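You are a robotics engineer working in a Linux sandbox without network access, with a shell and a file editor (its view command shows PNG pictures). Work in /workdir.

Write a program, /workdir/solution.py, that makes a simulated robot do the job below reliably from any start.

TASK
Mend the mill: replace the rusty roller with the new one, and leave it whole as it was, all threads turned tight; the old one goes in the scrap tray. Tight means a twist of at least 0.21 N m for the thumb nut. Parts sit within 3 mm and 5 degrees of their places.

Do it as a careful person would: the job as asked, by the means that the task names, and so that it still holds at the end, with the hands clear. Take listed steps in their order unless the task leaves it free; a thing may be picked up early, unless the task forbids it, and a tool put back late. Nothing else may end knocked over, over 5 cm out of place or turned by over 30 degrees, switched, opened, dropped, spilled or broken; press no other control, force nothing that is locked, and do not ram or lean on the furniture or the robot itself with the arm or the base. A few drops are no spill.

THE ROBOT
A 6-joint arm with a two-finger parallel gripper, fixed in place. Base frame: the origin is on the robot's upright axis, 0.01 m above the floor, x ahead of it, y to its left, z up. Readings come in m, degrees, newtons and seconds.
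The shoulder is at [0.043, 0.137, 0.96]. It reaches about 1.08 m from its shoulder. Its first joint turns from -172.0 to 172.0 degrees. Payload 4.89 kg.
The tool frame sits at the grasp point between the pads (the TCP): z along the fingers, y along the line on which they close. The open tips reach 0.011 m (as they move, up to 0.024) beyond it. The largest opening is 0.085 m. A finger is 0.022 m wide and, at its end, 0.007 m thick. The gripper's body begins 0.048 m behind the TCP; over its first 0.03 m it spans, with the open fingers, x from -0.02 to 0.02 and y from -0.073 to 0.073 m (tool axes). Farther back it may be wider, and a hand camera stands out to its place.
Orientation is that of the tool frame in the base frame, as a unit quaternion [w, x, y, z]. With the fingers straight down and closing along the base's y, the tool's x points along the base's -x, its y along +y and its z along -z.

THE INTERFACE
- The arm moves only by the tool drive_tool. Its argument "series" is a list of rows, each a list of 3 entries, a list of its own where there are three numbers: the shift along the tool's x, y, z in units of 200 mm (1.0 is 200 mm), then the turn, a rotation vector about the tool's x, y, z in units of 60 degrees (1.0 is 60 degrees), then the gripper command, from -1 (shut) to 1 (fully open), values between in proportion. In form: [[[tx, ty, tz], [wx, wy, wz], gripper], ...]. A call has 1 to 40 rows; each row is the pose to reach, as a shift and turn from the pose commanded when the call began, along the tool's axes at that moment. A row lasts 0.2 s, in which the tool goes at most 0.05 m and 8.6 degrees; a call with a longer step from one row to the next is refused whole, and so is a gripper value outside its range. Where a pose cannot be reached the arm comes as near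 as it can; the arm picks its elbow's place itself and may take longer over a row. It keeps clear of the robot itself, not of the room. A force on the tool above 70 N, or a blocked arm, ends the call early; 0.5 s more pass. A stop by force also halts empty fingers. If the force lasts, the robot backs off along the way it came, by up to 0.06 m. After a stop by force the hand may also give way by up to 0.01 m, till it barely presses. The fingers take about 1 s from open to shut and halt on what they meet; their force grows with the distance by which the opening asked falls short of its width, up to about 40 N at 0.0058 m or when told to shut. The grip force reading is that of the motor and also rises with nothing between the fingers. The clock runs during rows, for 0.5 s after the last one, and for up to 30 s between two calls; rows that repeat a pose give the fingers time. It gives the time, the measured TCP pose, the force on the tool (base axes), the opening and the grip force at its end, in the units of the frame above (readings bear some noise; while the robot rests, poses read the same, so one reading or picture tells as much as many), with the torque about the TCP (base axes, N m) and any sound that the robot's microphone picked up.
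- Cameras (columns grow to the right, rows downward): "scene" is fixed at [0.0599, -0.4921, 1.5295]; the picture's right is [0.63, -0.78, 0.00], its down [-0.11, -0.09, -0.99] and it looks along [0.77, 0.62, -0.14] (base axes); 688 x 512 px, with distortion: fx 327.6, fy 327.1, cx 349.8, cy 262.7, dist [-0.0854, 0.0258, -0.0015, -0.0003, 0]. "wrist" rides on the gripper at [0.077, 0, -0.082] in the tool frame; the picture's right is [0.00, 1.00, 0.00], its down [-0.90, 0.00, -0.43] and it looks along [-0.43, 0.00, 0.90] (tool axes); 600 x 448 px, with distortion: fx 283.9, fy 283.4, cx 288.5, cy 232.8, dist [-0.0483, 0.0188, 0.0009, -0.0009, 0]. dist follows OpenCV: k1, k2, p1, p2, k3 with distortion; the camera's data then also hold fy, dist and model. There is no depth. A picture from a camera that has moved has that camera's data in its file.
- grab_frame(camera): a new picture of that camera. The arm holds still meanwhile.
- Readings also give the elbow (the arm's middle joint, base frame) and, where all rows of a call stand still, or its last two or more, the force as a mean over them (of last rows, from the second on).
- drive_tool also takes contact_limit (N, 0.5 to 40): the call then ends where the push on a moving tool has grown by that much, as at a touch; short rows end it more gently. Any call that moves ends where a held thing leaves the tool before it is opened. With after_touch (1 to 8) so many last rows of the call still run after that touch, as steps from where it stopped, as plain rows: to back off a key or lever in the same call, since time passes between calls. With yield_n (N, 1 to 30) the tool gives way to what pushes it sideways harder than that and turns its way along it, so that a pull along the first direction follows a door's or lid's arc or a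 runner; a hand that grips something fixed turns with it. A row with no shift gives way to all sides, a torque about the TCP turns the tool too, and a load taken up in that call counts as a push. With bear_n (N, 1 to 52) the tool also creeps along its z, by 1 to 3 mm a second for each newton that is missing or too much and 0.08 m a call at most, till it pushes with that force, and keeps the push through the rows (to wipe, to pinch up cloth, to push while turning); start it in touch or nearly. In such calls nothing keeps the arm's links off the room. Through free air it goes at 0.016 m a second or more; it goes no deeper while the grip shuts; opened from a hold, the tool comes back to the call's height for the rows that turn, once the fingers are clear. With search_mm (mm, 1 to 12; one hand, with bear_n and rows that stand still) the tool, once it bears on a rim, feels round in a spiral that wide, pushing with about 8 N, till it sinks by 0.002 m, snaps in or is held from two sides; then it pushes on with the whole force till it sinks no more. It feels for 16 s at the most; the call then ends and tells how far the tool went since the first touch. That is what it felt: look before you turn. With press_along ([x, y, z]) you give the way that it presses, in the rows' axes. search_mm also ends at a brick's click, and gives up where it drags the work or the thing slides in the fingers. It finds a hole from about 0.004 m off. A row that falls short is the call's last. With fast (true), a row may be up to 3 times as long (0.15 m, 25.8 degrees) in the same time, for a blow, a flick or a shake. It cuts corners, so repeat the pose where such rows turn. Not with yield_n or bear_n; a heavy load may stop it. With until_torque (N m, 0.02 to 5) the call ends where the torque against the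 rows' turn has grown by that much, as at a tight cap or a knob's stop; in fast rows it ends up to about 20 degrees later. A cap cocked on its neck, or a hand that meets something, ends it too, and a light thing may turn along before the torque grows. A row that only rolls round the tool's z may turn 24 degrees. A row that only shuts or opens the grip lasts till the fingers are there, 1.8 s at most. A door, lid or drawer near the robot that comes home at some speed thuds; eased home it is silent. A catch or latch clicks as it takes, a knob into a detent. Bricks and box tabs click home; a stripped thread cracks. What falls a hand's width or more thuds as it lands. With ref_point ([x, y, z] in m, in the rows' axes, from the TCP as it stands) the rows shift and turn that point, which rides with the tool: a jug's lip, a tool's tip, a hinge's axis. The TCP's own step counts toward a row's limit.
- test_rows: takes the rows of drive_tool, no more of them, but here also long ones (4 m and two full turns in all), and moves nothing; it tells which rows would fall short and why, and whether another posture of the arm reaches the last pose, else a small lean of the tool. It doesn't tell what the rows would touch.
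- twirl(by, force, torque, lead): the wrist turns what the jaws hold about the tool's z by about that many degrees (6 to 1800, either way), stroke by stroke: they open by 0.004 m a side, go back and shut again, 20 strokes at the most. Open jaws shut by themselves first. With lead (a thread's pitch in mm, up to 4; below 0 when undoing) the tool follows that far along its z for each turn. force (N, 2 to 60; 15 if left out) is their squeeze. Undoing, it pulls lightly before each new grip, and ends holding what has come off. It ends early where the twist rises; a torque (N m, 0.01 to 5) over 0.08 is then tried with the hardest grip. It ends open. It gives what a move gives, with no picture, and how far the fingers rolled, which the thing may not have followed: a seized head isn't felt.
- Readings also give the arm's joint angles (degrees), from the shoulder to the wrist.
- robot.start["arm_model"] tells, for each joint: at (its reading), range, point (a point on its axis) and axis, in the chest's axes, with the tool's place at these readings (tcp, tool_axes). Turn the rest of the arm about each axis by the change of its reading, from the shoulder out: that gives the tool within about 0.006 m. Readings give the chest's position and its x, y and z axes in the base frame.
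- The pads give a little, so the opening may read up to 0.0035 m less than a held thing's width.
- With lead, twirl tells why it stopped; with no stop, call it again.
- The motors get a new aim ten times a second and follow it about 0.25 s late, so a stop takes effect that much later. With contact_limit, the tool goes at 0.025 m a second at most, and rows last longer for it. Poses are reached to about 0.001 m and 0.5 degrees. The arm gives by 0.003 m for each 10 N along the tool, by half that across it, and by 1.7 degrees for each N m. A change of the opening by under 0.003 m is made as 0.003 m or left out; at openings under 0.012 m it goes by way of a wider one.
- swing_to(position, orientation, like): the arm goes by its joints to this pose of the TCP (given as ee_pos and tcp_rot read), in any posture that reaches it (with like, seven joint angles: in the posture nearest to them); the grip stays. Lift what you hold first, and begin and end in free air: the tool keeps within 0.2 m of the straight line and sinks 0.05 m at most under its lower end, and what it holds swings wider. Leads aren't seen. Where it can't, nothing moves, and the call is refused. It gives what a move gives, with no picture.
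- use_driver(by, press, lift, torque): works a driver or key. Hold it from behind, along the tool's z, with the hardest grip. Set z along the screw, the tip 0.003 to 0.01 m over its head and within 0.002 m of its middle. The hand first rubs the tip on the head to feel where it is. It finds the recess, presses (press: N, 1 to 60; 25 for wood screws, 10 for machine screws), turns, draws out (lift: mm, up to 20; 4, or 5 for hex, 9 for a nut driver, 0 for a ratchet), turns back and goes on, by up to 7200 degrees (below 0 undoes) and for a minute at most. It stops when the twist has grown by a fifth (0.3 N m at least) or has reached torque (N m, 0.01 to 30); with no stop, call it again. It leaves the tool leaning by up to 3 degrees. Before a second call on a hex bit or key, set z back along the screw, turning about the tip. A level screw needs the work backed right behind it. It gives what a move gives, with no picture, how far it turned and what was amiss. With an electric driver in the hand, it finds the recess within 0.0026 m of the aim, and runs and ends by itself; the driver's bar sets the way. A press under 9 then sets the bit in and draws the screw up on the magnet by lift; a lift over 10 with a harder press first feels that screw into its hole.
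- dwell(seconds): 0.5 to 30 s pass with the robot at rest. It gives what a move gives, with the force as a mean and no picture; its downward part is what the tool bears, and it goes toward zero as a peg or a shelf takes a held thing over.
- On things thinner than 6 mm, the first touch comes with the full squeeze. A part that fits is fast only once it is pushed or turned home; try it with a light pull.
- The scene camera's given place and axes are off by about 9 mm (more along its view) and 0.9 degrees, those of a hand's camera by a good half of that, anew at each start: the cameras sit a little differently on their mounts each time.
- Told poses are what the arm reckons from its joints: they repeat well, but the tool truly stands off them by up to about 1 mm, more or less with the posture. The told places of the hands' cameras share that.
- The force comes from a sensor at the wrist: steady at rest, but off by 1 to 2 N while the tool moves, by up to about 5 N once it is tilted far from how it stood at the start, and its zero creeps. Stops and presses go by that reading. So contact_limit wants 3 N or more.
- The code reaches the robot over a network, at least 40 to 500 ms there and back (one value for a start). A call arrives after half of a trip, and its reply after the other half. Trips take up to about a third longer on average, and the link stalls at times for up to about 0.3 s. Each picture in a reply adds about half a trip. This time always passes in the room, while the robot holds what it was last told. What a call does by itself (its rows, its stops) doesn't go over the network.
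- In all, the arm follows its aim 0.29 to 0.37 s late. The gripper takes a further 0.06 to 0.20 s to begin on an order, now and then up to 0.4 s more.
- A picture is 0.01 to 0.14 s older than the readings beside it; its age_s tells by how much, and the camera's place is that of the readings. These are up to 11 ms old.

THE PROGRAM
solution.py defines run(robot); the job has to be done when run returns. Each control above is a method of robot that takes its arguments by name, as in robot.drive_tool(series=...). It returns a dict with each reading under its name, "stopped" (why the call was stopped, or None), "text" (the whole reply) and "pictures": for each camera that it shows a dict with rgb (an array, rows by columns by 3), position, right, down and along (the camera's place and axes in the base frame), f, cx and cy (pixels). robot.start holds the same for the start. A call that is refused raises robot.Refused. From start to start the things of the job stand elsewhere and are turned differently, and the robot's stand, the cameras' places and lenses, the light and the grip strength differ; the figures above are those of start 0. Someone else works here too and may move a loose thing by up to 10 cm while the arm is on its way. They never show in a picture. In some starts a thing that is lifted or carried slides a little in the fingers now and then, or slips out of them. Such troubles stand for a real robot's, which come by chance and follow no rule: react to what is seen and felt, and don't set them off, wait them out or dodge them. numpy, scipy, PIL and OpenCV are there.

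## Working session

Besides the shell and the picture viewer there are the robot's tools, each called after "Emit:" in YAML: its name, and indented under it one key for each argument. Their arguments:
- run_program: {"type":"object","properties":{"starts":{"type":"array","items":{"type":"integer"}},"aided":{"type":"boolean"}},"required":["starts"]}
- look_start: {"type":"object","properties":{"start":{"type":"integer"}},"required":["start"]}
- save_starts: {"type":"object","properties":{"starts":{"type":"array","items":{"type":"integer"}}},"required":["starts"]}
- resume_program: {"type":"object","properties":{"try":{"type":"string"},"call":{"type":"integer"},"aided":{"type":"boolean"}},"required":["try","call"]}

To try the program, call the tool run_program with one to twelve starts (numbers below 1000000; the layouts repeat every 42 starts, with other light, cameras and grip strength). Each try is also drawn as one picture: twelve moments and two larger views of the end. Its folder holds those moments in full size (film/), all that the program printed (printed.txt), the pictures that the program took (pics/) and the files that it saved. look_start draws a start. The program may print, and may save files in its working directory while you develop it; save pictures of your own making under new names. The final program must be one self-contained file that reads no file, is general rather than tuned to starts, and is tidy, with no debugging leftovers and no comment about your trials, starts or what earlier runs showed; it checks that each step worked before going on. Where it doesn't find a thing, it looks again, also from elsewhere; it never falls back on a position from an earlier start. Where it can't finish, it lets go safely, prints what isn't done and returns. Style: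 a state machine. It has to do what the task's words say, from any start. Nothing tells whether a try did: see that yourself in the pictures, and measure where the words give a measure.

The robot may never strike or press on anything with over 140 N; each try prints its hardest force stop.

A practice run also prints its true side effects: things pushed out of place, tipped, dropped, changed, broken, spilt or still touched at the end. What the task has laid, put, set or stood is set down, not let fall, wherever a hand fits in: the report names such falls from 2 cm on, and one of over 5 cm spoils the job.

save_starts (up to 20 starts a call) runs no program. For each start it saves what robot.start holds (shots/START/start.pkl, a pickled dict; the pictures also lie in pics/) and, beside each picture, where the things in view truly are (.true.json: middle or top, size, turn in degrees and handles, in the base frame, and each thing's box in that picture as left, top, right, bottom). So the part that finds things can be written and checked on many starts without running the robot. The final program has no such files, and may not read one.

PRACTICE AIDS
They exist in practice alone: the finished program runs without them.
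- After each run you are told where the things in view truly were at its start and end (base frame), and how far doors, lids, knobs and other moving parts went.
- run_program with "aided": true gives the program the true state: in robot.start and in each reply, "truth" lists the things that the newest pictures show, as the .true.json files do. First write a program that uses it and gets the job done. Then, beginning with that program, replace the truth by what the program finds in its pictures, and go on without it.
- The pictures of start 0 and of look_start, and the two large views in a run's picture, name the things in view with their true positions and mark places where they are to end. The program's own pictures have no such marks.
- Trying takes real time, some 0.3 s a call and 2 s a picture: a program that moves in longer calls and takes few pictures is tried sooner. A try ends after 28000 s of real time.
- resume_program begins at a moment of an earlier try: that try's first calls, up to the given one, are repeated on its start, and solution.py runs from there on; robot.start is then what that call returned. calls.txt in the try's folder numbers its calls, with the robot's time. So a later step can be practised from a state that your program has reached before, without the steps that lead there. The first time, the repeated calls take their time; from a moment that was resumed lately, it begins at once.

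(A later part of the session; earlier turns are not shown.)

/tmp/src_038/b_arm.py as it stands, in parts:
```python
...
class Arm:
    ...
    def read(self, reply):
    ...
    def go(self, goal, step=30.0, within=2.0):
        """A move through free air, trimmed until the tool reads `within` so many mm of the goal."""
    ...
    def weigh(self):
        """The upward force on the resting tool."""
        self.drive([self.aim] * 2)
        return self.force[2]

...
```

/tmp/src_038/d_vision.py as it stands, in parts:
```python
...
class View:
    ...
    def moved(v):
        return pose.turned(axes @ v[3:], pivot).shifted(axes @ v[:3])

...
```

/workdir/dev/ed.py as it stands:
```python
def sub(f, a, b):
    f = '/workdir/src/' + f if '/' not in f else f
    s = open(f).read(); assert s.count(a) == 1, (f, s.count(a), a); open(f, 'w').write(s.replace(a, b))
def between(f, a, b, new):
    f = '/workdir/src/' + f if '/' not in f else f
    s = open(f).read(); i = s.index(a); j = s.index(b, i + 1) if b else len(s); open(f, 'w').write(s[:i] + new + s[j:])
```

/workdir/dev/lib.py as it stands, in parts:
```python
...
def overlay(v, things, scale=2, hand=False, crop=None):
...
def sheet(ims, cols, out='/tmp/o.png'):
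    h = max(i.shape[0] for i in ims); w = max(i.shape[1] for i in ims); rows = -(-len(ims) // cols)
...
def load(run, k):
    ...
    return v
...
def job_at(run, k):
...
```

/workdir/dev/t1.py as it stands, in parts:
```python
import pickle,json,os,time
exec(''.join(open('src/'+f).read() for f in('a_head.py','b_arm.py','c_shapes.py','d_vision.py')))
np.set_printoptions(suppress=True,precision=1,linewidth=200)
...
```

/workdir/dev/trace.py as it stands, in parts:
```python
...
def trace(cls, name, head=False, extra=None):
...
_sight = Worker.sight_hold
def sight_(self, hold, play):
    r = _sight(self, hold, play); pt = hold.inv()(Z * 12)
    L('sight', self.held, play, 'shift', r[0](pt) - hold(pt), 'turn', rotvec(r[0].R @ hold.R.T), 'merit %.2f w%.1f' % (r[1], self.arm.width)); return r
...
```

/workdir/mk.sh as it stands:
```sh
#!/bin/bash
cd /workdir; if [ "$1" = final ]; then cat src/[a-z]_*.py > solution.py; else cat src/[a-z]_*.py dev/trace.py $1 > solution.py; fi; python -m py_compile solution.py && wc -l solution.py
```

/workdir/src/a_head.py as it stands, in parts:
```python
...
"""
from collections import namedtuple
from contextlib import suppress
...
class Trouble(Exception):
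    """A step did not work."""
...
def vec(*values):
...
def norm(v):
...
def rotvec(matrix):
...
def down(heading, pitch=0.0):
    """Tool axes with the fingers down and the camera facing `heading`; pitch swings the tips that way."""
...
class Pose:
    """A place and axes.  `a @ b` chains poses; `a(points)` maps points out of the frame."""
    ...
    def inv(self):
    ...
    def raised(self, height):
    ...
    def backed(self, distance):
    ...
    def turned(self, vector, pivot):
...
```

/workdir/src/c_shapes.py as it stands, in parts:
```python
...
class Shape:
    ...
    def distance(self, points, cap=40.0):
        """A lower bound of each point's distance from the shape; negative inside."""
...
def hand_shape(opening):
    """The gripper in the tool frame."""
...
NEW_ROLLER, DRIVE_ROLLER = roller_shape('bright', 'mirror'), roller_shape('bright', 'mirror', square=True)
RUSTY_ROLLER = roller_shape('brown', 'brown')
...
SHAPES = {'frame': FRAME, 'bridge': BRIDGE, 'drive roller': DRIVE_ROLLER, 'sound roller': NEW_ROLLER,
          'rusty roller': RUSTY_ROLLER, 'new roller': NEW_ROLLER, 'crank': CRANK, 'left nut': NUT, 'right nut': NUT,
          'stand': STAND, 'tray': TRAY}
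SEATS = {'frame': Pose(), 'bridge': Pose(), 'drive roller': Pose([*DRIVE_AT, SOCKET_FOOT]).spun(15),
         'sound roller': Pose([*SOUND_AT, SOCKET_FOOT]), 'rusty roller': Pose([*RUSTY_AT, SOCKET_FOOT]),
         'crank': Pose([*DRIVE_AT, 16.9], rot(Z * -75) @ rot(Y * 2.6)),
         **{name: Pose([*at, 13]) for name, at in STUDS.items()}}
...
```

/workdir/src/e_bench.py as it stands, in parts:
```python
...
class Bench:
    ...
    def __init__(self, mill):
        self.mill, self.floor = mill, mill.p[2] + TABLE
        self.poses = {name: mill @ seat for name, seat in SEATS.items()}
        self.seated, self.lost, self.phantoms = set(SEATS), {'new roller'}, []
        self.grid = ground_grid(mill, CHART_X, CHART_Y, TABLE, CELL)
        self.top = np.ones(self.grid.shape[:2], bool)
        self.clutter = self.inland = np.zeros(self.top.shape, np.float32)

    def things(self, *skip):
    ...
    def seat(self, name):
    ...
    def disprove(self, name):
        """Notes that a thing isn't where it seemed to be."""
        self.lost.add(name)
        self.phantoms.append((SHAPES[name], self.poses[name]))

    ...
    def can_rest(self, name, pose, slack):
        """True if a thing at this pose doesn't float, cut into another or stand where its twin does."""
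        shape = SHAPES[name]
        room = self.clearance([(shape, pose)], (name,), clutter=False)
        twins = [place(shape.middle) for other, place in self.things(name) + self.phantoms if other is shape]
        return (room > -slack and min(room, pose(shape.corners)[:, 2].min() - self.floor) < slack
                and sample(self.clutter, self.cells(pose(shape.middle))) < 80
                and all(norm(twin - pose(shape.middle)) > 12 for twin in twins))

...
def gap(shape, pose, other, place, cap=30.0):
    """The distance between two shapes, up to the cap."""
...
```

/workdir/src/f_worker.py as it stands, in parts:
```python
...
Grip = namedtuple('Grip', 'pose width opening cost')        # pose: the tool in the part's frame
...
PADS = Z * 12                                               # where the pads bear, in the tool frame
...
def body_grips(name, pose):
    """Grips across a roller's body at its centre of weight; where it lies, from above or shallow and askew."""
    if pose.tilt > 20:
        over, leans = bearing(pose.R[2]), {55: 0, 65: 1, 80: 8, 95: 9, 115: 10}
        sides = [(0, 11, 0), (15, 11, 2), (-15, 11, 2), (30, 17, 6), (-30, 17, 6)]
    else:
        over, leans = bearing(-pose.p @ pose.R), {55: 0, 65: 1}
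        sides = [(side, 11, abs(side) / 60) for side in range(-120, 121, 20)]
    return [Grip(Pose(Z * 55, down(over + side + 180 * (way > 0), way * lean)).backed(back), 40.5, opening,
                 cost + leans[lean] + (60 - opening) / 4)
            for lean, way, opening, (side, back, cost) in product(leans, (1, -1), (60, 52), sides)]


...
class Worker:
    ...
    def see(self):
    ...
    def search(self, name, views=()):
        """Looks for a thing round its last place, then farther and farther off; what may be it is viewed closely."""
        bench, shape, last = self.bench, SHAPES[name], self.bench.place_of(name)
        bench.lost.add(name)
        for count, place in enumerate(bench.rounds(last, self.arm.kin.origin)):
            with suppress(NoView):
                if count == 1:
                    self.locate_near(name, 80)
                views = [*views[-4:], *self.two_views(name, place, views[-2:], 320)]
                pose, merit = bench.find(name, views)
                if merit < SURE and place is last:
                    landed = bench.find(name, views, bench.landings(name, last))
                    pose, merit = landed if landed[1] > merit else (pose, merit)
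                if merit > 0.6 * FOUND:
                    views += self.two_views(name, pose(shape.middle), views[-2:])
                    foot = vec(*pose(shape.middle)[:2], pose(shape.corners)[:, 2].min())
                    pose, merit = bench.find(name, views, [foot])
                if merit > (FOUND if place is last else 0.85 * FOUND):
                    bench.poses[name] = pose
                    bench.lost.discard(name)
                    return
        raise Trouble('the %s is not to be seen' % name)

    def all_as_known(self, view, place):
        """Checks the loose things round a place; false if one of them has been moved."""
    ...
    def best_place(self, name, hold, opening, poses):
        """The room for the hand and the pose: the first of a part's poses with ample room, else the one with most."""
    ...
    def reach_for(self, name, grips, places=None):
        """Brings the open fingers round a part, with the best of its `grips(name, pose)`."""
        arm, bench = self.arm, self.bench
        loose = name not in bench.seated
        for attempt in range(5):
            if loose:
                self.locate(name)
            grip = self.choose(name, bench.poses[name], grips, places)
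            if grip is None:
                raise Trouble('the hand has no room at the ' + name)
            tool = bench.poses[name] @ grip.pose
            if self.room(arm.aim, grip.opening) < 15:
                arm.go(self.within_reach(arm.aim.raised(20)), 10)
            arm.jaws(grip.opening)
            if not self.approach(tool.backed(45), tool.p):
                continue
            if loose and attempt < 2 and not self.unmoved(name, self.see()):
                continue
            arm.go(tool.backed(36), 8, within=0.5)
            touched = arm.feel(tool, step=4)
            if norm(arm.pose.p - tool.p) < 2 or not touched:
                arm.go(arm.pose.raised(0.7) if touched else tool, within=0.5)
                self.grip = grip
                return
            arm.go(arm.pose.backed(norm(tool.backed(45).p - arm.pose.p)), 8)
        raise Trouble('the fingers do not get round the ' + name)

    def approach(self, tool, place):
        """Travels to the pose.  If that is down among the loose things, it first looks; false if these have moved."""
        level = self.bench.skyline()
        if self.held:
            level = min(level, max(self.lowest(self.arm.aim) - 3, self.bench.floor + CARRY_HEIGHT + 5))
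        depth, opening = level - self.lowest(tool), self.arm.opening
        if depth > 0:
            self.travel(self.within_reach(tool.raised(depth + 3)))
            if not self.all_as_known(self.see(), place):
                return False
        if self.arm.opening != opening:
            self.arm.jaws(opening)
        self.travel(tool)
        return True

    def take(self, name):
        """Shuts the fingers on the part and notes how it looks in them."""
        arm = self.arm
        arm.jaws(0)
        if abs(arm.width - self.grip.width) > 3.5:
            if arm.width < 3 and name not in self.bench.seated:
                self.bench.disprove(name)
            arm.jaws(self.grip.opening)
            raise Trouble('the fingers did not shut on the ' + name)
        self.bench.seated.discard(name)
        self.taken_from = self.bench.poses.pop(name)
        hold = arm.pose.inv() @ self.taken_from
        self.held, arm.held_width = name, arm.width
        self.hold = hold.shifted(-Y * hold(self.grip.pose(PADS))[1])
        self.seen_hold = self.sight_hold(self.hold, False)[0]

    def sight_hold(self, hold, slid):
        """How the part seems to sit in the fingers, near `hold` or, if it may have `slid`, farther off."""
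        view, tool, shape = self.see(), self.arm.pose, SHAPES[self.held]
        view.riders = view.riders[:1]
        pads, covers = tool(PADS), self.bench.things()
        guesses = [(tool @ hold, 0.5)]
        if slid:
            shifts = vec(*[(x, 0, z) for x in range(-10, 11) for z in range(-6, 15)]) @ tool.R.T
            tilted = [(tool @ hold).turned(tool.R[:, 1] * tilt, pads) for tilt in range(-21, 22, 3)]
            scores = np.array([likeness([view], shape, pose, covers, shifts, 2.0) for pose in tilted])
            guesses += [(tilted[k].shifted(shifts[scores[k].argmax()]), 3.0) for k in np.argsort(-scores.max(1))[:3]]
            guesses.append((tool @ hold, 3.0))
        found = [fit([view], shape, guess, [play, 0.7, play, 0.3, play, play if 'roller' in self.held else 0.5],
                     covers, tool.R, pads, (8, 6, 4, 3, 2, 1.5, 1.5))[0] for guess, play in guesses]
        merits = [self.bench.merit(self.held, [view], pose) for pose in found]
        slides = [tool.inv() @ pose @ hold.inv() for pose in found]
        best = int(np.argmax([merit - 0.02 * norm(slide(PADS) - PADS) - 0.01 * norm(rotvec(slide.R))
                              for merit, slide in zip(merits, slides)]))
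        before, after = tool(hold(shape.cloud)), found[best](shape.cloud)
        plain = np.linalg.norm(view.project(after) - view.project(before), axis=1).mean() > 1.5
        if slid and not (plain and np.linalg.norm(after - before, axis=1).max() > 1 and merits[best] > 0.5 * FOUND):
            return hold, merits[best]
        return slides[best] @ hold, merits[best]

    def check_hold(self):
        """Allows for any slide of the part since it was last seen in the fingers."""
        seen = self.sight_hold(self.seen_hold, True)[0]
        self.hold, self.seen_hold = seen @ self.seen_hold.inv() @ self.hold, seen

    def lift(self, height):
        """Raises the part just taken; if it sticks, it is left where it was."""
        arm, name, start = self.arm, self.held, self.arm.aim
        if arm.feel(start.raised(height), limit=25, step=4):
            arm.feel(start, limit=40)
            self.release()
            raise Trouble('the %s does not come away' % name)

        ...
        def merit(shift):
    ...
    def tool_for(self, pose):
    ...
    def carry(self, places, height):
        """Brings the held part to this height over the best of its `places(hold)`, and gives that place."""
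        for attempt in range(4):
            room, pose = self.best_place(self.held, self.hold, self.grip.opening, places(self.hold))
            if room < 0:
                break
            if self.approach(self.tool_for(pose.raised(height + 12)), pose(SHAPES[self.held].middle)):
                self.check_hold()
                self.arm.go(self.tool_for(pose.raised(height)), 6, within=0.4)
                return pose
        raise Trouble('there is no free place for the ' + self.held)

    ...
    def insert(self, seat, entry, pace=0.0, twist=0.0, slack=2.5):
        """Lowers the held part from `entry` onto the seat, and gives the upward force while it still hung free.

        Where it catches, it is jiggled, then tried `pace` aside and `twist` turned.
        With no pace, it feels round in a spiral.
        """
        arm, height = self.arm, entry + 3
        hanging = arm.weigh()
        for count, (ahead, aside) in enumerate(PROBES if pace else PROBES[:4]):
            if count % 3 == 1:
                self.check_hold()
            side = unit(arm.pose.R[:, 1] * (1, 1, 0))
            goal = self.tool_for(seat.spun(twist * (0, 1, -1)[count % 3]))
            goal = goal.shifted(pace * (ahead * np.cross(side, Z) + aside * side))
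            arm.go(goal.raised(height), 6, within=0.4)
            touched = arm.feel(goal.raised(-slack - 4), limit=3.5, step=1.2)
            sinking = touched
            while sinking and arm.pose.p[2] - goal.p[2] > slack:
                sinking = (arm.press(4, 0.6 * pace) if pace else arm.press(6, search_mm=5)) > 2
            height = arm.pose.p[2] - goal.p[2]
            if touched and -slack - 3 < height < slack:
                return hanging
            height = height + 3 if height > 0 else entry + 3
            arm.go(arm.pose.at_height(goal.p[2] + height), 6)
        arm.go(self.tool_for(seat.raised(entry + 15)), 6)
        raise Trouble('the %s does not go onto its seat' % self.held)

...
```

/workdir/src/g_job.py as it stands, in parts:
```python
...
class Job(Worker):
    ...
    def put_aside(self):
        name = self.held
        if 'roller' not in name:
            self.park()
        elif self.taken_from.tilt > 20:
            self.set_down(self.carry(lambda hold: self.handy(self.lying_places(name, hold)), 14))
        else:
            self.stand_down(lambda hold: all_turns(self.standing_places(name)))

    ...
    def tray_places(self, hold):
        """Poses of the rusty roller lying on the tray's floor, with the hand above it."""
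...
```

```bash
cd /workdir && W=135 ./lg '044_start247' | awk '/== scrap the rusty/{f=1} f' | head -52
```

```text
221 p27 == scrap the rusty roller
228 p29 merit tray 2 [409.5 20.3 -135.3] y-174.0 t0.0 1.01
234 p31 merit rusty roller 2 [225.3 -29.2 -127.8] y8.3 t0.0 1.51
234 p31 scrapped -> False 
234 p31 choose rusty roller [225.3 -29.2 -127.8] y8.3 t0.0 . . -> grip(h55 l55 o60) 
240 p33 merit rusty roller 2 [225.4 -29.2 -128.1] y8.4 t0.0 1.47
240 p33 choose rusty roller [225.4 -29.2 -128.1] y8.4 t0.0 . . -> grip(h55 l55 o60) 
244 p34 all_as_known . [421.6 655.5 809.3] -> True 
246 p35 merit rusty roller 1 [226.1 -28.3 -128.2] y8.7 t0.0 1.77
246 p35 unmoved rusty roller . -> True 
256 p36 sight rusty roller False shift [-0.1 0.2 -0.2] turn [0.1 0.5 0.1] merit 1.11 w40.4
257 p36 route rusty roller [226 -29 -103] [226 -29 -103] [226 -29 -79] [402 88 -31] [402 88 -62] [402 88 -62]
261 p37 merit tray 1 [408.8 18.2 -135.3] y-173.9 t0.0 0.59
261 p37 unmoved tray . -> True 
261 p37 merit stand 1 [224.2 -30.5 -135.3] y90.0 t0.0 0.88
261 p37 unmoved stand . -> True 
261 p37 unmoved new roller . -> False 
261 p37 route rusty roller [402 88 -62] [402 88 -62] [402 88 61] [105 37 61] [105 37 61] [105 37 61]
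264 p38 route rusty roller [105 37 61] [105 37 61] [105 37 61] [339 61 61] [339 61 60] [339 61 60]
267 p39 merit new roller 2 [221.6 51.3 -135.3] y34.1 t0.0 1.11
267 p39 all_as_known . [614.9 692.1 770.] -> True 
267 p39 route rusty roller [339 61 60] [339 61 60] [339 61 60] [402 88 60] [402 88 -69] [402 88 -69]
270 p40 sight rusty roller True shift [0. 0. 0.] turn [0. 0. 0.] merit 0.09 w40.0
277 p40 touch [408.6 27.9 -84.2] y95.6 t30.7 short 21.5 F [-1.3 0.9 -6.8]
278 p40 !! Trouble('the rusty roller did not come to rest where it should')
278 p40 > recover .
280 p41 sight rusty roller True shift [0. 0. 0.] turn [0. 0. 0.] merit 0.07 w40.0
280 p41 route rusty roller [403 87 -58] [403 87 -58] [403 87 -31] [225 -30 -78] [225 -30 -78] [225 -30 -78]
283 p42 merit tray 1 [406.9 19. -135.3] y-172.5 t0.0 0.81
283 p42 unmoved tray . -> True 
283 p42 merit stand 1 [224.8 -30.2 -135.3] y90.1 t0.0 0.71
283 p42 unmoved stand . -> True 
283 p42 unmoved new roller . -> False 
283 p42 unmoved right nut . -> False 
283 p42 route rusty roller [225 -30 -78] [225 -30 -78] [225 -30 32] [71 36 32] [71 36 32] [71 36 32]
286 p43 route rusty roller [71 36 32] [71 36 32] [71 36 32] [291 -84 32] [291 -84 31] [291 -84 31]
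289 p44 merit new roller 2 [220.7 50.9 -135.3] y33.0 t0.0 1.08
289 p44 route rusty roller [291 -84 31] [291 -84 31] [291 -84 31] [267 -30 31] [-54 102 31] [-109 81 31] [-109 81 15] [-109 81 15]
295 p45 route rusty roller [-109 81 15] [-109 81 15] [-109 81 39] [-62 100 39] [143 -29 39] [150 -79 39] [150 -79 15] [150 -79 15]
301 p46 merit right nut 2 [103.8 123. -124.8] y138.2 t0.0 0.63
301 p46 all_as_known . [426. 661.9 815.7] -> False 
301 p46 route rusty roller [150 -79 15] [150 -79 15] [150 -79 15] [225 -30 15] [225 -30 15] [225 -30 15]
303 p47 merit tray 1 [409.8 21. -135.3] y-175.3 t0.0 1.00
303 p47 unmoved tray . -> True 
303 p47 merit stand 1 [224.2 -30.5 -135.3] y89.6 t0.0 0.00
303 p47 unmoved stand . -> False 
303 p47 merit new roller 1 [221.1 52.9 -135.3] y33.2 t0.0 0.89
303 p47 unmoved new roller . -> True 
303 p47 unmoved right nut . -> False 
303 p47 route rusty roller [225 -30 15] [225 -30 15] [225 -30 15] [16 -80 15] [16 -80 15] [16 -80 15]
306 p48 route rusty roller [16 -80 15] [16 -80 15] [16 -80 15] [298 -234 15] [298 -234 13] [298 -234 13]
310 p49 merit stand 2 [224.6 -30.7 -135.3] y89.8 t0.0 1.06
```

```bash
cd /workdir && cat > /tmp/a.py <<'E'
exec(open('dev/lib.py').read())
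ims=[]
for k in (36,37,40):
    v=load('044_start247',k)
    ims.append(overlay(v,[(RUSTY_ROLLER,v.tool@v.hold)],0.8))
sheet(ims,3)
E
python3 /tmp/a.py; W=135 ./lg '044_start247' '!|\*\*|sight|route|touch' | awk '$1>=310' | head -24
```

```text
310 p49 route rusty roller [298 -234 13] [298 -234 13] [298 -234 63] [-106 73 63] [-106 73 15] [-106 73 15]
314 p50 route rusty roller [-106 73 15] [-106 73 15] [-106 73 39] [-59 92 39] [146 -36 39] [153 -86 39] [153 -86 15] [153 -86 15]
320 p51 route rusty roller [153 -86 15] [153 -86 15] [153 -86 15] [133 -51 15] [193 -6 15] [225 -30 15] [225 -30 -98] [225 -30 -98]
325 p52 sight rusty roller True shift [3.3 0.2 -2.6] turn [0. 0.1 -1.1] merit 0.35 w40.4
337 p52 touch [222.6 -34.1 -49.7] y-120.7 t55.1 short 25.1 F [-1. 2.2 -6.]
341 p53 sight rusty roller True shift [3. 0.2 -5.6] turn [0. 16.1 -0.1] merit 0.64 w40.0
347 p53 touch [227.7 -28.3 -49.2] y-122.8 t108.7 short 27.6 F [-1.5 4.5 -8.5]
354 p53 touch [223.7 -32.5 -55.] y-122.8 t108.7 short 21.8 F [-2.1 4.3 -5.8]
362 p53 touch [222.7 -29.4 -55.1] y-123.4 t108.6 short 21.7 F [-1.8 3.4 -6.4]
365 p54 sight rusty roller True shift [2.1 -0.5 -8.1] turn [0.1 18.2 -0.6] merit 0.50 w40.0
366 p54 ** ['stopped in row 3: the force on the tool passed its limit at 112 N (the readings are from a']
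366 p54 ! insert Bumped('a move was stopped in row 3: the force on the tool passed its limit at 112 N (the readings are from after the 
366 p54 ! recover Bumped('a move was stopped in row 3: the force on the tool passed its limit at 112 N (the readings are from after the
367 p54 touch [232.1 -21.4 -47.] y-137.8 t94.5 short 96.8 F [-1.9 4.2 -6.6]
368 p54 touch [233. -20.1 -47.6] y-135.1 t95.4 short 100.5 F [-3.2 3.1 -6.1]
369 p54 touch [234.4 -18.9 -49.2] y-132.6 t96.8 short 90.9 F [-3.4 2.8 -5.8]
370 p54 touch [233.3 -20.3 -49.9] y-134.9 t96.0 short 84.3 F [-5.4 2. 4.5]
371 p54 touch [235. -18.8 -52.1] y-132.3 t97.2 short 90.7 F [-0.4 5.9 -14.2]
372 p54 touch [236.2 -18. -53.6] y-131.6 t98.1 short 81.6 F [1. 10.1 -9.]
373 p54 touch [237.2 -17.7 -55.3] y-131.7 t98.7 short 72.7 F [-0.8 3.7 -2.9]
374 p54 touch [239.2 -15.2 -58.8] y-130.0 t100.6 short 61.6 F [-0.6 7.2 1.8]
375 p54 touch [239.8 -14.4 -58.8] y-131.0 t100.9 short 53.0 F [0.5 10.9 6.8]
376 p54 touch [240.5 -13.4 -59.] y-131.2 t101.3 short 43.7 F [1.2 10.4 12.9]
377 p54 ! recover NoView('there is no place to look from')
```

View /tmp/o.png

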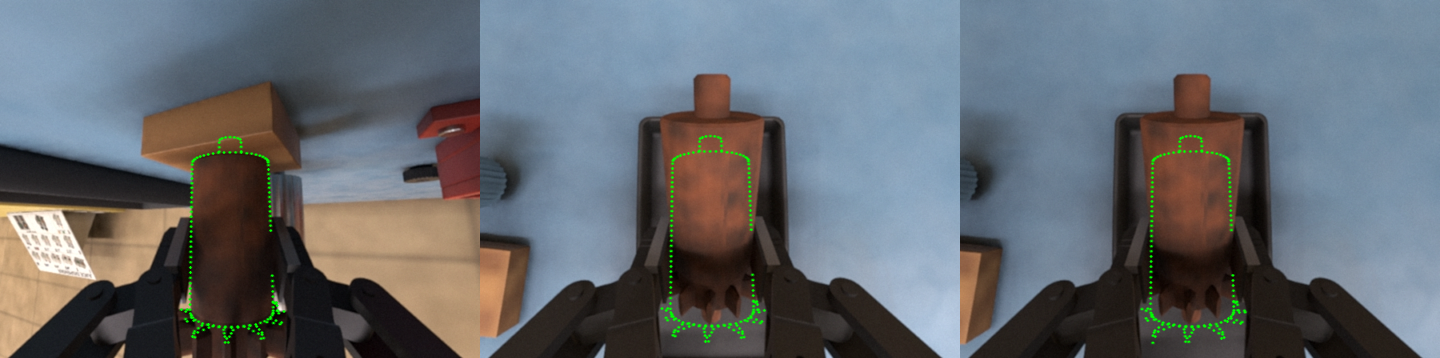

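```bash
cd /workdir && W=120 ./lg '044_start249' '==|find|merit .* nut|choose|!!|touch|\*\*' | awk '/== undo the left/{f=1} /== take off the br/{f=0} /== tighten the left/{f=1} f' | grep -v "choose.*grip(h.* l-0 o45" | head -48; W=130 ./lg '044_start248' '==|sight|touch|!!' | awk '/== take off the crank/{f=1} /== undo the left/{f=0} f'
```

```text
69 p16 == undo the left nut
88 p18 ** ['stopped in row 11: the held thing left the tool; the commanded pose is now the measured on']
88 p18 !! Slipped('it slipped out of the fingers')
96 p20 find left nut [2] -> ([-187.2 14. -128.3] y-2.8 t0.0 1.04) 
102 p22 find left nut [4] [1] -> ([-187.3 13.6 -128.3] y-2.7 t0.0 1.09) 
102 p22 == undo the left nut
102 p22 == undo the right nut
128 p25 touch [179.9 70.4 -107.6] y41.8 t0.1 short 10.8 F [0.3 -0.4 1.4]
381 p71 == tighten the left nut
387 p73 merit left nut 2 [-187.3 13.5 -128.3] y-6.8 t0.0 0.98
391 p74 merit left nut 1 [-187.3 13.6 -128.3] y1.2 t0.0 0.63
393 p75 merit left nut 1 [-187.2 14. -128.3] y1.4 t0.0 0.55
417 p77 touch [-87.8 0.3 38.3] y-41.4 t0.1 short 7.8 F [0. 0.2 1.2]
433 p79 merit left nut 2 [-88.1 0.3 13.] y1.4 t1.7 1.17
433 p79 == tighten the right nut
439 p81 merit right nut 2 [181.1 70.6 -128.3] y135.1 t0.0 0.99
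445 p83 merit right nut 1 [180.9 70.6 -128.3] y137.3 t0.0 0.89
454 p83 !! Trouble('the fingers did not shut on the right nut')
456 p83 == tighten the right nut
463 p85 find right nut [2] -> ([177.1 127. -128.3] y5.5 t0.0 1.22) 
469 p87 find right nut [4] [1] -> ([177.2 126.8 -128.3] y5.8 t0.0 1.12) 
469 p87 choose right nut [177.2 126.8 -128.3] y5.8 t0.0 . -> None 
469 p87 choose right nut [177.2 126.8 -128.3] y5.8 t0.0 . -> grip(h-150 l-10 o45) 
475 p89 merit right nut 2 [177.2 127. -128.3] y11.7 t0.0 0.96
475 p89 choose right nut [177.2 127. -128.3] y11.7 t0.0 . None -> grip(h-0 l10 o45) 
481 p91 merit right nut 1 [177.3 127. -128.3] y7.7 t0.0 0.98
506 p94 touch [178.6 70.8 -107.9] y-33.8 t10.2 short 8.2 F [-0.6 0. 1.7]
516 p96 find right nut [2] -> ([191.5 64.4 -120.4] y155.3 t88.7 0.15) 
516 p96 find right nut [2] [23] -> ([436.3 94.5 -116.3] y-100.2 t89.5 0.52) (3s cpu)
523 p98 find right nut [4] [1] -> ([437. 96.4 -119.5] y-121.4 t89.3 0.38) 
535 p102 find right nut [6] -> (None 0.00) 
535 p102 find right nut [6] [23] -> ([31.3 -17.1 11.2] y-178.1 t0.0 0.44) (5s cpu)
542 p104 find right nut [8] [1] -> ([34.2 -15.2 9.7] y-0.2 t0.0 0.44) 
549 p106 find right nut [6] -> ([-15.6 129.4 -128.3] y-177.4 t0.0 0.44) 
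555 p108 find right nut [8] [1] -> ([1.7 143.1 -121.] y106.4 t88.5 0.27) 
561 p110 find right nut [6] -> ([33.7 63. -119.9] y86.1 t87.8 0.60) (2s cpu)
567 p112 find right nut [8] [1] -> ([71. 66.9 -119.5] y-99.3 t89.4 0.41) 
573 p114 find right nut [6] -> ([62.7 64.3 -120.8] y83.0 t87.0 0.58) (3s cpu)
579 p116 find right nut [8] [1] -> ([72.9 64.2 -120.6] y84.9 t85.4 0.57) 
579 p116 choose right nut [72.9 64.2 -120.6] y84.9 t85.4 . -> None 
579 p116 choose right nut [72.9 64.2 -120.6] y84.9 t85.4 . -> None 
585 p118 merit right nut 2 [71.5 63.6 -120.4] y88.9 t85.7 1.02
585 p118 choose right nut [145.2 145.3 -120.4] y88.9 t85.7 . -> grip(h-0 l-80 o45) 
591 p120 merit right nut 2 [74.9 64.4 -120.4] y88.3 t86.2 0.81
591 p120 choose right nut [74.9 64.4 -120.4] y88.3 t86.2 . . -> None 
591 p120 !! Trouble('the hand has no room at the right nut')
591 p120 == tighten the right nut
591 p120 choose right nut [74.9 64.4 -120.4] y88.3 t86.2 . -> None 
38 p12 == take off the crank
50 p13 sight crank False shift [0.1 -0.1 -0.6] turn [-0.1 -0. 0.1] merit 0.56 w24.0
58 p15 sight crank True shift [1.3 -0.2 4.6] turn [0.1 2.3 -0.4] merit 0.43 w24.0
62 p15 touch [59. 140.4 -91.6] y-165.3 t21.3 short 18.0 F [0. 0.6 -1.1]
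63 p15 !! Trouble('the crank did not come to rest where it should')
65 p16 sight crank True shift [-0.3 0.6 0.9] turn [-0.2 -6.3 0.3] merit 0.74 w24.0
70 p18 sight crank True shift [0.7 -0.2 -0.8] turn [0.1 0.7 0.] merit 0.71 w24.0
74 p18 touch [60.7 140.8 -100.2] y-165.6 t15.4 short 8.8 F [0.8 0.7 -0.1]
77 p18 == take off the crank
```

```bash
cd /workdir && python3 - <<'E'
import re,glob,numpy as np
for run in ('037','038','040','044'):
    out={}
    for f in sorted(glob.glob('runs/%s_*/log.txt'%run)):
        for l in open(f):
            m=re.search(r'p(\d+) +sight (.*) (True|False) shift \[(.*)\] turn \[(.*)\] merit (\S+)',l)
            if m and m[3]=='True':
                s=np.linalg.norm([float(x) for x in m[4].split()]); t=np.linalg.norm([float(x) for x in m[5].split()])
                out.setdefault(m[2].split()[-1] if 'nut' in m[2] else m[2],[]).append((s,t,float(m[6]),f.split('start')[1][:3]+'p'+m[1]))
    for k,v in out.items():
        a=np.array([x[:3] for x in v]); print(run,k,len(a),'merit',np.percentile(a[:,2],[0,10,50]).round(2),[(x[3],round(float(x[0]),1),round(float(x[1]),1),x[2]) for x in v if x[0]>2.5 or x[1]>3.5][:5])
E
python3 - <<'E'
exec(open('/workdir/dev/lib.py').read())
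for z in (55,58,61):
    print(z,[round(float(gap(hand_shape(o),Pose(Z*z,down(h,-55)).backed(11),NEW_ROLLER,Pose())),1) for o in (60,52,46) for h in (0,15)],
      [round(float(hand_shape(41).distance(Pose(Z*z,down(h,-55)).backed(11).inv()(NEW_ROLLER.cloud[NEW_ROLLER.cloud[:,2]>87.5])).min()),1) for h in (0,15)])
E
```

```text
037 crank 19 merit [0.53 0.55 0.68] [('212p17', 0.8, 3.6, 0.72), ('218p91', 2.7, 1.8, 0.76)]
037 nut 40 merit [0.38 0.44 0.56] [('214p23', 2.9, 2.4, 0.55), ('216p73', 1.0, 3.8, 0.64), ('217p22', 2.9, 4.2, 0.44)]
037 bridge 18 merit [0.84 0.86 0.9 ] []
037 rusty roller 18 merit [0.96 1.04 1.16] [('216p38', 1.7, 3.5, 0.98)]
037 new roller 9 merit [0.87 0.92 0.96] []
038 crank 22 merit [0.57 0.58 0.65] [('215p101', 3.8, 2.7, 0.57)]
038 nut 38 merit [0.42 0.46 0.58] [('222p23', 3.8, 1.6, 0.46), ('226p21', 4.0, 0.3, 0.5)]
038 bridge 19 merit [0.8  0.83 0.92] []
038 rusty roller 20 merit [0.93 0.98 1.21] [('215p42', 1.1, 3.8, 0.98), ('221p27', 2.7, 3.1, 1.23), ('221p38', 1.8, 4.2, 1.13), ('224p37', 2.7, 4.4, 1.46), ('224p48', 2.4, 4.1, 1.28)]
038 new roller 13 merit [0.51 0.92 1.08] [('220p33', 1.4, 5.4, 0.94)]
040 crank 26 merit [0.59 0.65 0.74] []
040 nut 48 merit [0.37 0.45 0.57] [('233p18', 4.0, 0.7, 0.57)]
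040 bridge 26 merit [0.85 0.86 0.92] []
040 rusty roller 24 merit [0.9  1.04 1.28] [('230p29', 3.0, 0.2, 1.38), ('234p38', 1.0, 3.9, 1.19), ('235p29', 2.7, 0.1, 1.15), ('237p39', 1.1, 3.9, 1.34), ('240p28', 2.6, 0.2, 1.42)]
040 new roller 15 merit [0.65 1.05 1.15] [('232p53', 1.7, 5.0, 1.26), ('233p55', 0.9, 4.2, 1.15)]
044 crank 24 merit [0.43 0.59 0.69] [('248p15', 4.8, 2.3, 0.43), ('248p16', 1.1, 6.3, 0.74)]
044 nut 47 merit [0.36 0.46 0.54] []
044 bridge 23 merit [0.78 0.81 0.88] []
044 rusty roller 34 merit [0.07 0.54 1.06] [('243p29', 2.0, 4.1, 1.33), ('243p42', 1.4, 3.8, 0.94), ('247p52', 4.2, 1.1, 0.35), ('247p53', 6.4, 16.1, 0.64), ('247p54', 8.4, 18.2, 0.5)]
044 new roller 23 merit [0.63 0.98 1.11] [('250p57', 3.2, 1.0, 1.05), ('250p64', 4.3, 3.4, 1.11), ('250p72', 3.4, 3.5, 0.89)]
55 [8.0, 7.0, 5.2, 5.4, 2.7, 2.7] [3.0, 1.7]
58 [6.3, 7.4, 5.0, 5.1, 2.7, 2.7] [0.5, 2.3]
61 [5.7, 5.7, 3.1, 5.1, 2.7, 2.7] [2.0, 1.5]
```

```bash
cd /workdir && cat > /tmp/e.py <<'E'
exec(open('dev/ed.py').read())
sub('f_worker.py', "Grip(Pose(Z * 55, down(over", "Grip(Pose(Z * 59, down(over")
sub('f_worker.py', "self.seen_hold = self.sight_hold(self.hold, False)[0]", "self.seen_hold = self.sight_hold(self.see(), self.hold, 0)[0]")
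between('f_worker.py', "    def sight_hold(self, hold, slid):", "            scores = np.array(", '''    def sight_hold(self, view, hold, slid):
        """How the part seems to sit in the fingers, and the merit; `slid` (0, 1, 2) is how far from `hold` to seek."""
        tool, shape = self.arm.pose, SHAPES[self.held]
        view.riders = view.riders[:1]
        pads, covers = tool(PADS), self.bench.things()
        guesses = [(tool @ hold, 0.5)]
        if slid:
            shifts = slid * vec(*[(x, 0, z) for x in range(-10, 11) for z in range(-6, 15)]) @ tool.R.T
            tilts = range(-21, 22, 3) if slid == 1 else range(-72, 73, 4)
            tilted = [(tool @ hold).turned(tool.R[:, 1] * tilt, pads) for tilt in tilts]
''')
between('f_worker.py', "    def check_hold(self):", "    def lift(", '''    def check_hold(self):
        """Allows for any slide of the part since it was last seen in the fingers; false if it has swung round."""
        view = self.see()
        near, far = (self.sight_hold(view, self.seen_hold, slid) for slid in (1, 2))
        seen = far[0] if far[1] > near[1] + 0.3 else near[0]
        slide = seen @ self.seen_hold.inv()
        self.hold, self.seen_hold = slide @ self.hold, seen
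        return norm(rotvec(slide.R)) < 8

''')
sub('dev/trace.py', """def sight_(self, hold, play):
    r = _sight(self, hold, play);""", """def sight_(self, view, hold, play):
    r = _sight(self, view, hold, play);""")
E
python3 /tmp/e.py; cat > dev/t11.py <<'E'
exec(open('/workdir/dev/lib.py').read())
import re, multiprocessing as mp
cases=[('044_start247',37),('044_start247',40)]
for f in sorted(glob.glob('/workdir/runs/04[04]_*/log.txt')):
    for l in open(f):
        m=re.search(r'p(\d+) +sight (.*) True',l)
        if m and '247' not in f: cases.append((f.split('/')[-2],int(m[1])))
def f(c):
    j,v=job_at(*c); t=time.process_time(); a=j.sight_hold(v,j.hold,1); b=j.sight_hold(v,j.hold,2)
    return c,j.held.split()[-1],a[1],b[1],rotvec(b[0].R@j.hold.R.T)[1],(b[0]@j.hold.inv())(PADS)-PADS,time.process_time()-t
with mp.Pool(4) as P: out=P.map(f,cases)
for o in out:
    if o[3]>o[2]+0.12: print(o[0],o[1],'%.2f %.2f %.0f'%o[2:5],o[5])
print(len(out),'cpu',np.mean([o[-1] for o in out]))
E
OMP_NUM_THREADS=1 timeout 570 python3 dev/t11.py
```

```text
('044_start247', 37) roller 0.11 0.75 19 [21.01  0.4  -6.35]
('044_start247', 40) roller 0.09 1.07 35 [22.01  0.21  0.22]
276 cpu 0.4214532649927536
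```

```bash
cd /workdir && cat > /tmp/e.py <<'E'
exec(open('dev/ed.py').read())
between('f_worker.py', "    def sight_hold(self, view, hold, slid):", "            scores = np.array(", '''    def sight_hold(self, view, hold, slid):
        """How the part seems to sit in the fingers if it may have `slid` so far from `hold`, and the merit."""
        tool, shape = self.arm.pose, SHAPES[self.held]
        view.riders = view.riders[:1]
        pads, covers = tool(PADS), self.bench.things()
        guesses = [(tool @ hold, 0.5)]
        if slid:
            steps = np.linspace(-slid, slid, 16 + slid // 2)
            shifts = vec(*[(x, 0, z + 4) for x in steps for z in steps]) @ tool.R.T
            tilted = [(tool @ hold).turned(tool.R[:, 1] * 2.2 * step, pads) for step in steps]
''')
sub('f_worker.py', """        near, far = (self.sight_hold(view, self.seen_hold, slid) for slid in (1, 2))
        seen = far[0] if far[1] > near[1] + 0.3 else near[0]
""", """        near, far = (self.sight_hold(view, self.seen_hold, slid) for slid in (10, 30))
        seen = self.sight_hold(view, far[0], 10)[0] if far[1] > near[1] + 0.3 else near[0]
""")
E
python3 /tmp/e.py; sed -i 's/j.hold,1); b=j.sight_hold(v,j.hold,2)/j.hold,10); b=j.sight_hold(v,j.hold,30); b=j.sight_hold(v,b[0],10) if b[1]>a[1]+0.3 else b/' dev/t11.py;  OMP_NUM_THREADS=1 timeout 570 python3 dev/t11.py; cat > /tmp/a.py <<'E'
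exec(open('dev/lib.py').read())
ims=[]
for k in (37,40,52):
    j,v=job_at('044_start247',k); j.see=lambda:v; j.seen_hold=j.hold; print(j.check_hold(), j.hold.inv()(PADS), j.hold.inv().axis)
    ims.append(overlay(v,[(RUSTY_ROLLER,v.tool@j.hold)],0.7))
    j.grip=Grip(j.hold.inv(),40.5,60,0); r,p=j.best_place(j.held,j.hold,60,j.tray_places(j.hold)); print(r, j.tool_for(p).axis)
sheet(ims,3)
E
python3 /tmp/a.py
```

```text
('044_start247', 37) roller 0.11 1.33 34 [20.94  0.66  1.56]
('044_start247', 40) roller 0.09 1.08 35 [21.99  0.2   0.22]
('040_start232', 53) roller 0.97 1.11 5 [ 0.43  0.16 -0.38]
('040_start236', 53) roller 0.67 0.84 -12 [ 0.61  0.06 -5.32]
276 cpu 0.49888297293478256
False [ 0.33 -0.33 75.35] [ 0.57  0.82 -0.02]
7.3511199951171875 [ 0.    0.05 -1.  ]
False [ 0.56  0.47 76.37] [0.57 0.82 0.  ]
7.676212310791016 [ 0.    0.08 -1.  ]
False [-3.08 -4.4  75.11] [ 0.57  0.82 -0.02]
7.968833923339844 [-0.   -0.06 -1.  ]
```

View /tmp/o.png

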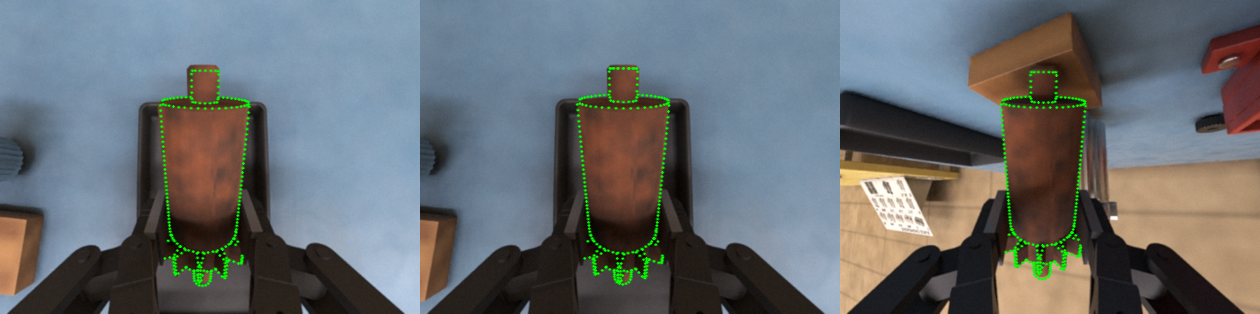

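```bash
cd /workdir && cat > /tmp/e.py <<'E'
exec(open('dev/ed.py').read())
sub('f_worker.py', """        for attempt in range(4):
            room, pose = self.best_place(self.held""", """        for attempt in range(5):
            room, pose = self.best_place(self.held""")
sub('f_worker.py', """            if self.approach(self.tool_for(pose.raised(height + 12)), pose(SHAPES[self.held].middle)):
                self.check_hold()
""", """            over = self.tool_for(pose.raised(height + 12))
            if self.approach(over, pose(SHAPES[self.held].middle)) and self.check_hold():
""")
sub('f_worker.py', """        arm, height = self.arm, entry + 3
        hanging = arm.weigh()
""", """        arm, height, clear = self.arm, entry + 3, self.tool_for(seat.raised(entry + 15))
        hanging = arm.weigh()
""")
sub('f_worker.py', """            if count % 3 == 1:
                self.check_hold()
""", """            if count % 3 == 1 and not self.check_hold():
                break
""")
sub('f_worker.py', "        arm.go(self.tool_for(seat.raised(entry + 15)), 6)\n", "        arm.go(clear, 6)\n")
sub('f_worker.py', """            if not self.all_as_known(self.see(), place):
                return False
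""", """            if self.held and not self.check_hold() or not self.all_as_known(self.see(), place):
                return False
""")
sub('f_worker.py', '''"""Travels to the pose.  If that is down among the loose things, it first looks; false if these have moved."""''',
 '''"""Travels to the pose.  If that is down among the loose things, it first looks; false if anything has moved."""''')
sub('g_job.py', "        elif self.taken_from.tilt > 20:\n", "        elif self.grip.width > 20:\n")
sub('e_bench.py', "set(SEATS), {'new roller'}, []", "set(SEATS), {'new roller'}, defaultdict(list)")
sub('e_bench.py', "self.phantoms.append((SHAPES[name], self.poses[name]))", "self.phantoms[name].append(self.poses[name])")
sub('e_bench.py', """        twins = [place(shape.middle) for other, place in self.things(name) + self.phantoms if other is shape]
""", """        twins = [place for other, place in self.things(name) if other is shape] + self.phantoms[name]
""")
sub('e_bench.py', "all(norm(twin - pose(shape.middle)) > 12 for twin in twins)", "all(norm(twin(shape.middle) - pose(shape.middle)) > 12 for twin in twins)")
sub('e_bench.py', """doesn't float, cut into another or stand where its twin does.""", """doesn't float, cut into another or stand where its twin or a phantom does.""")
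sub('a_head.py', "from collections import namedtuple", "from collections import defaultdict, namedtuple")
sub('f_worker.py', """        self.bench.seated.discard(name)
        self.taken_from""", """        self.bench.seated.discard(name)
        self.bench.phantoms[name].clear()
        self.taken_from""")
sub('f_worker.py', """                    return
        raise Trouble('the %s is not to be seen' % name)""", """                    return
        bench.phantoms[name].clear()
        raise Trouble('the %s is not to be seen' % name)""")
sub('f_worker.py', """            if grip is None:
                raise Trouble('the hand has no room at the ' + name)""", """            if grip is None:
                if grips is tip_touches:
                    bench.disprove(name)
                raise Trouble('the hand has no room at the ' + name)""")
E
python3 /tmp/e.py; awk 'length > 120' src/*.py; ./rs 044_start247 29 'scrap the rusty roller' 'gather the parts'
```

```text
held None calls [228]
2198 solution.py
```

```bash
cd /workdir
./mk.sh
```

```text
2176 solution.py
```

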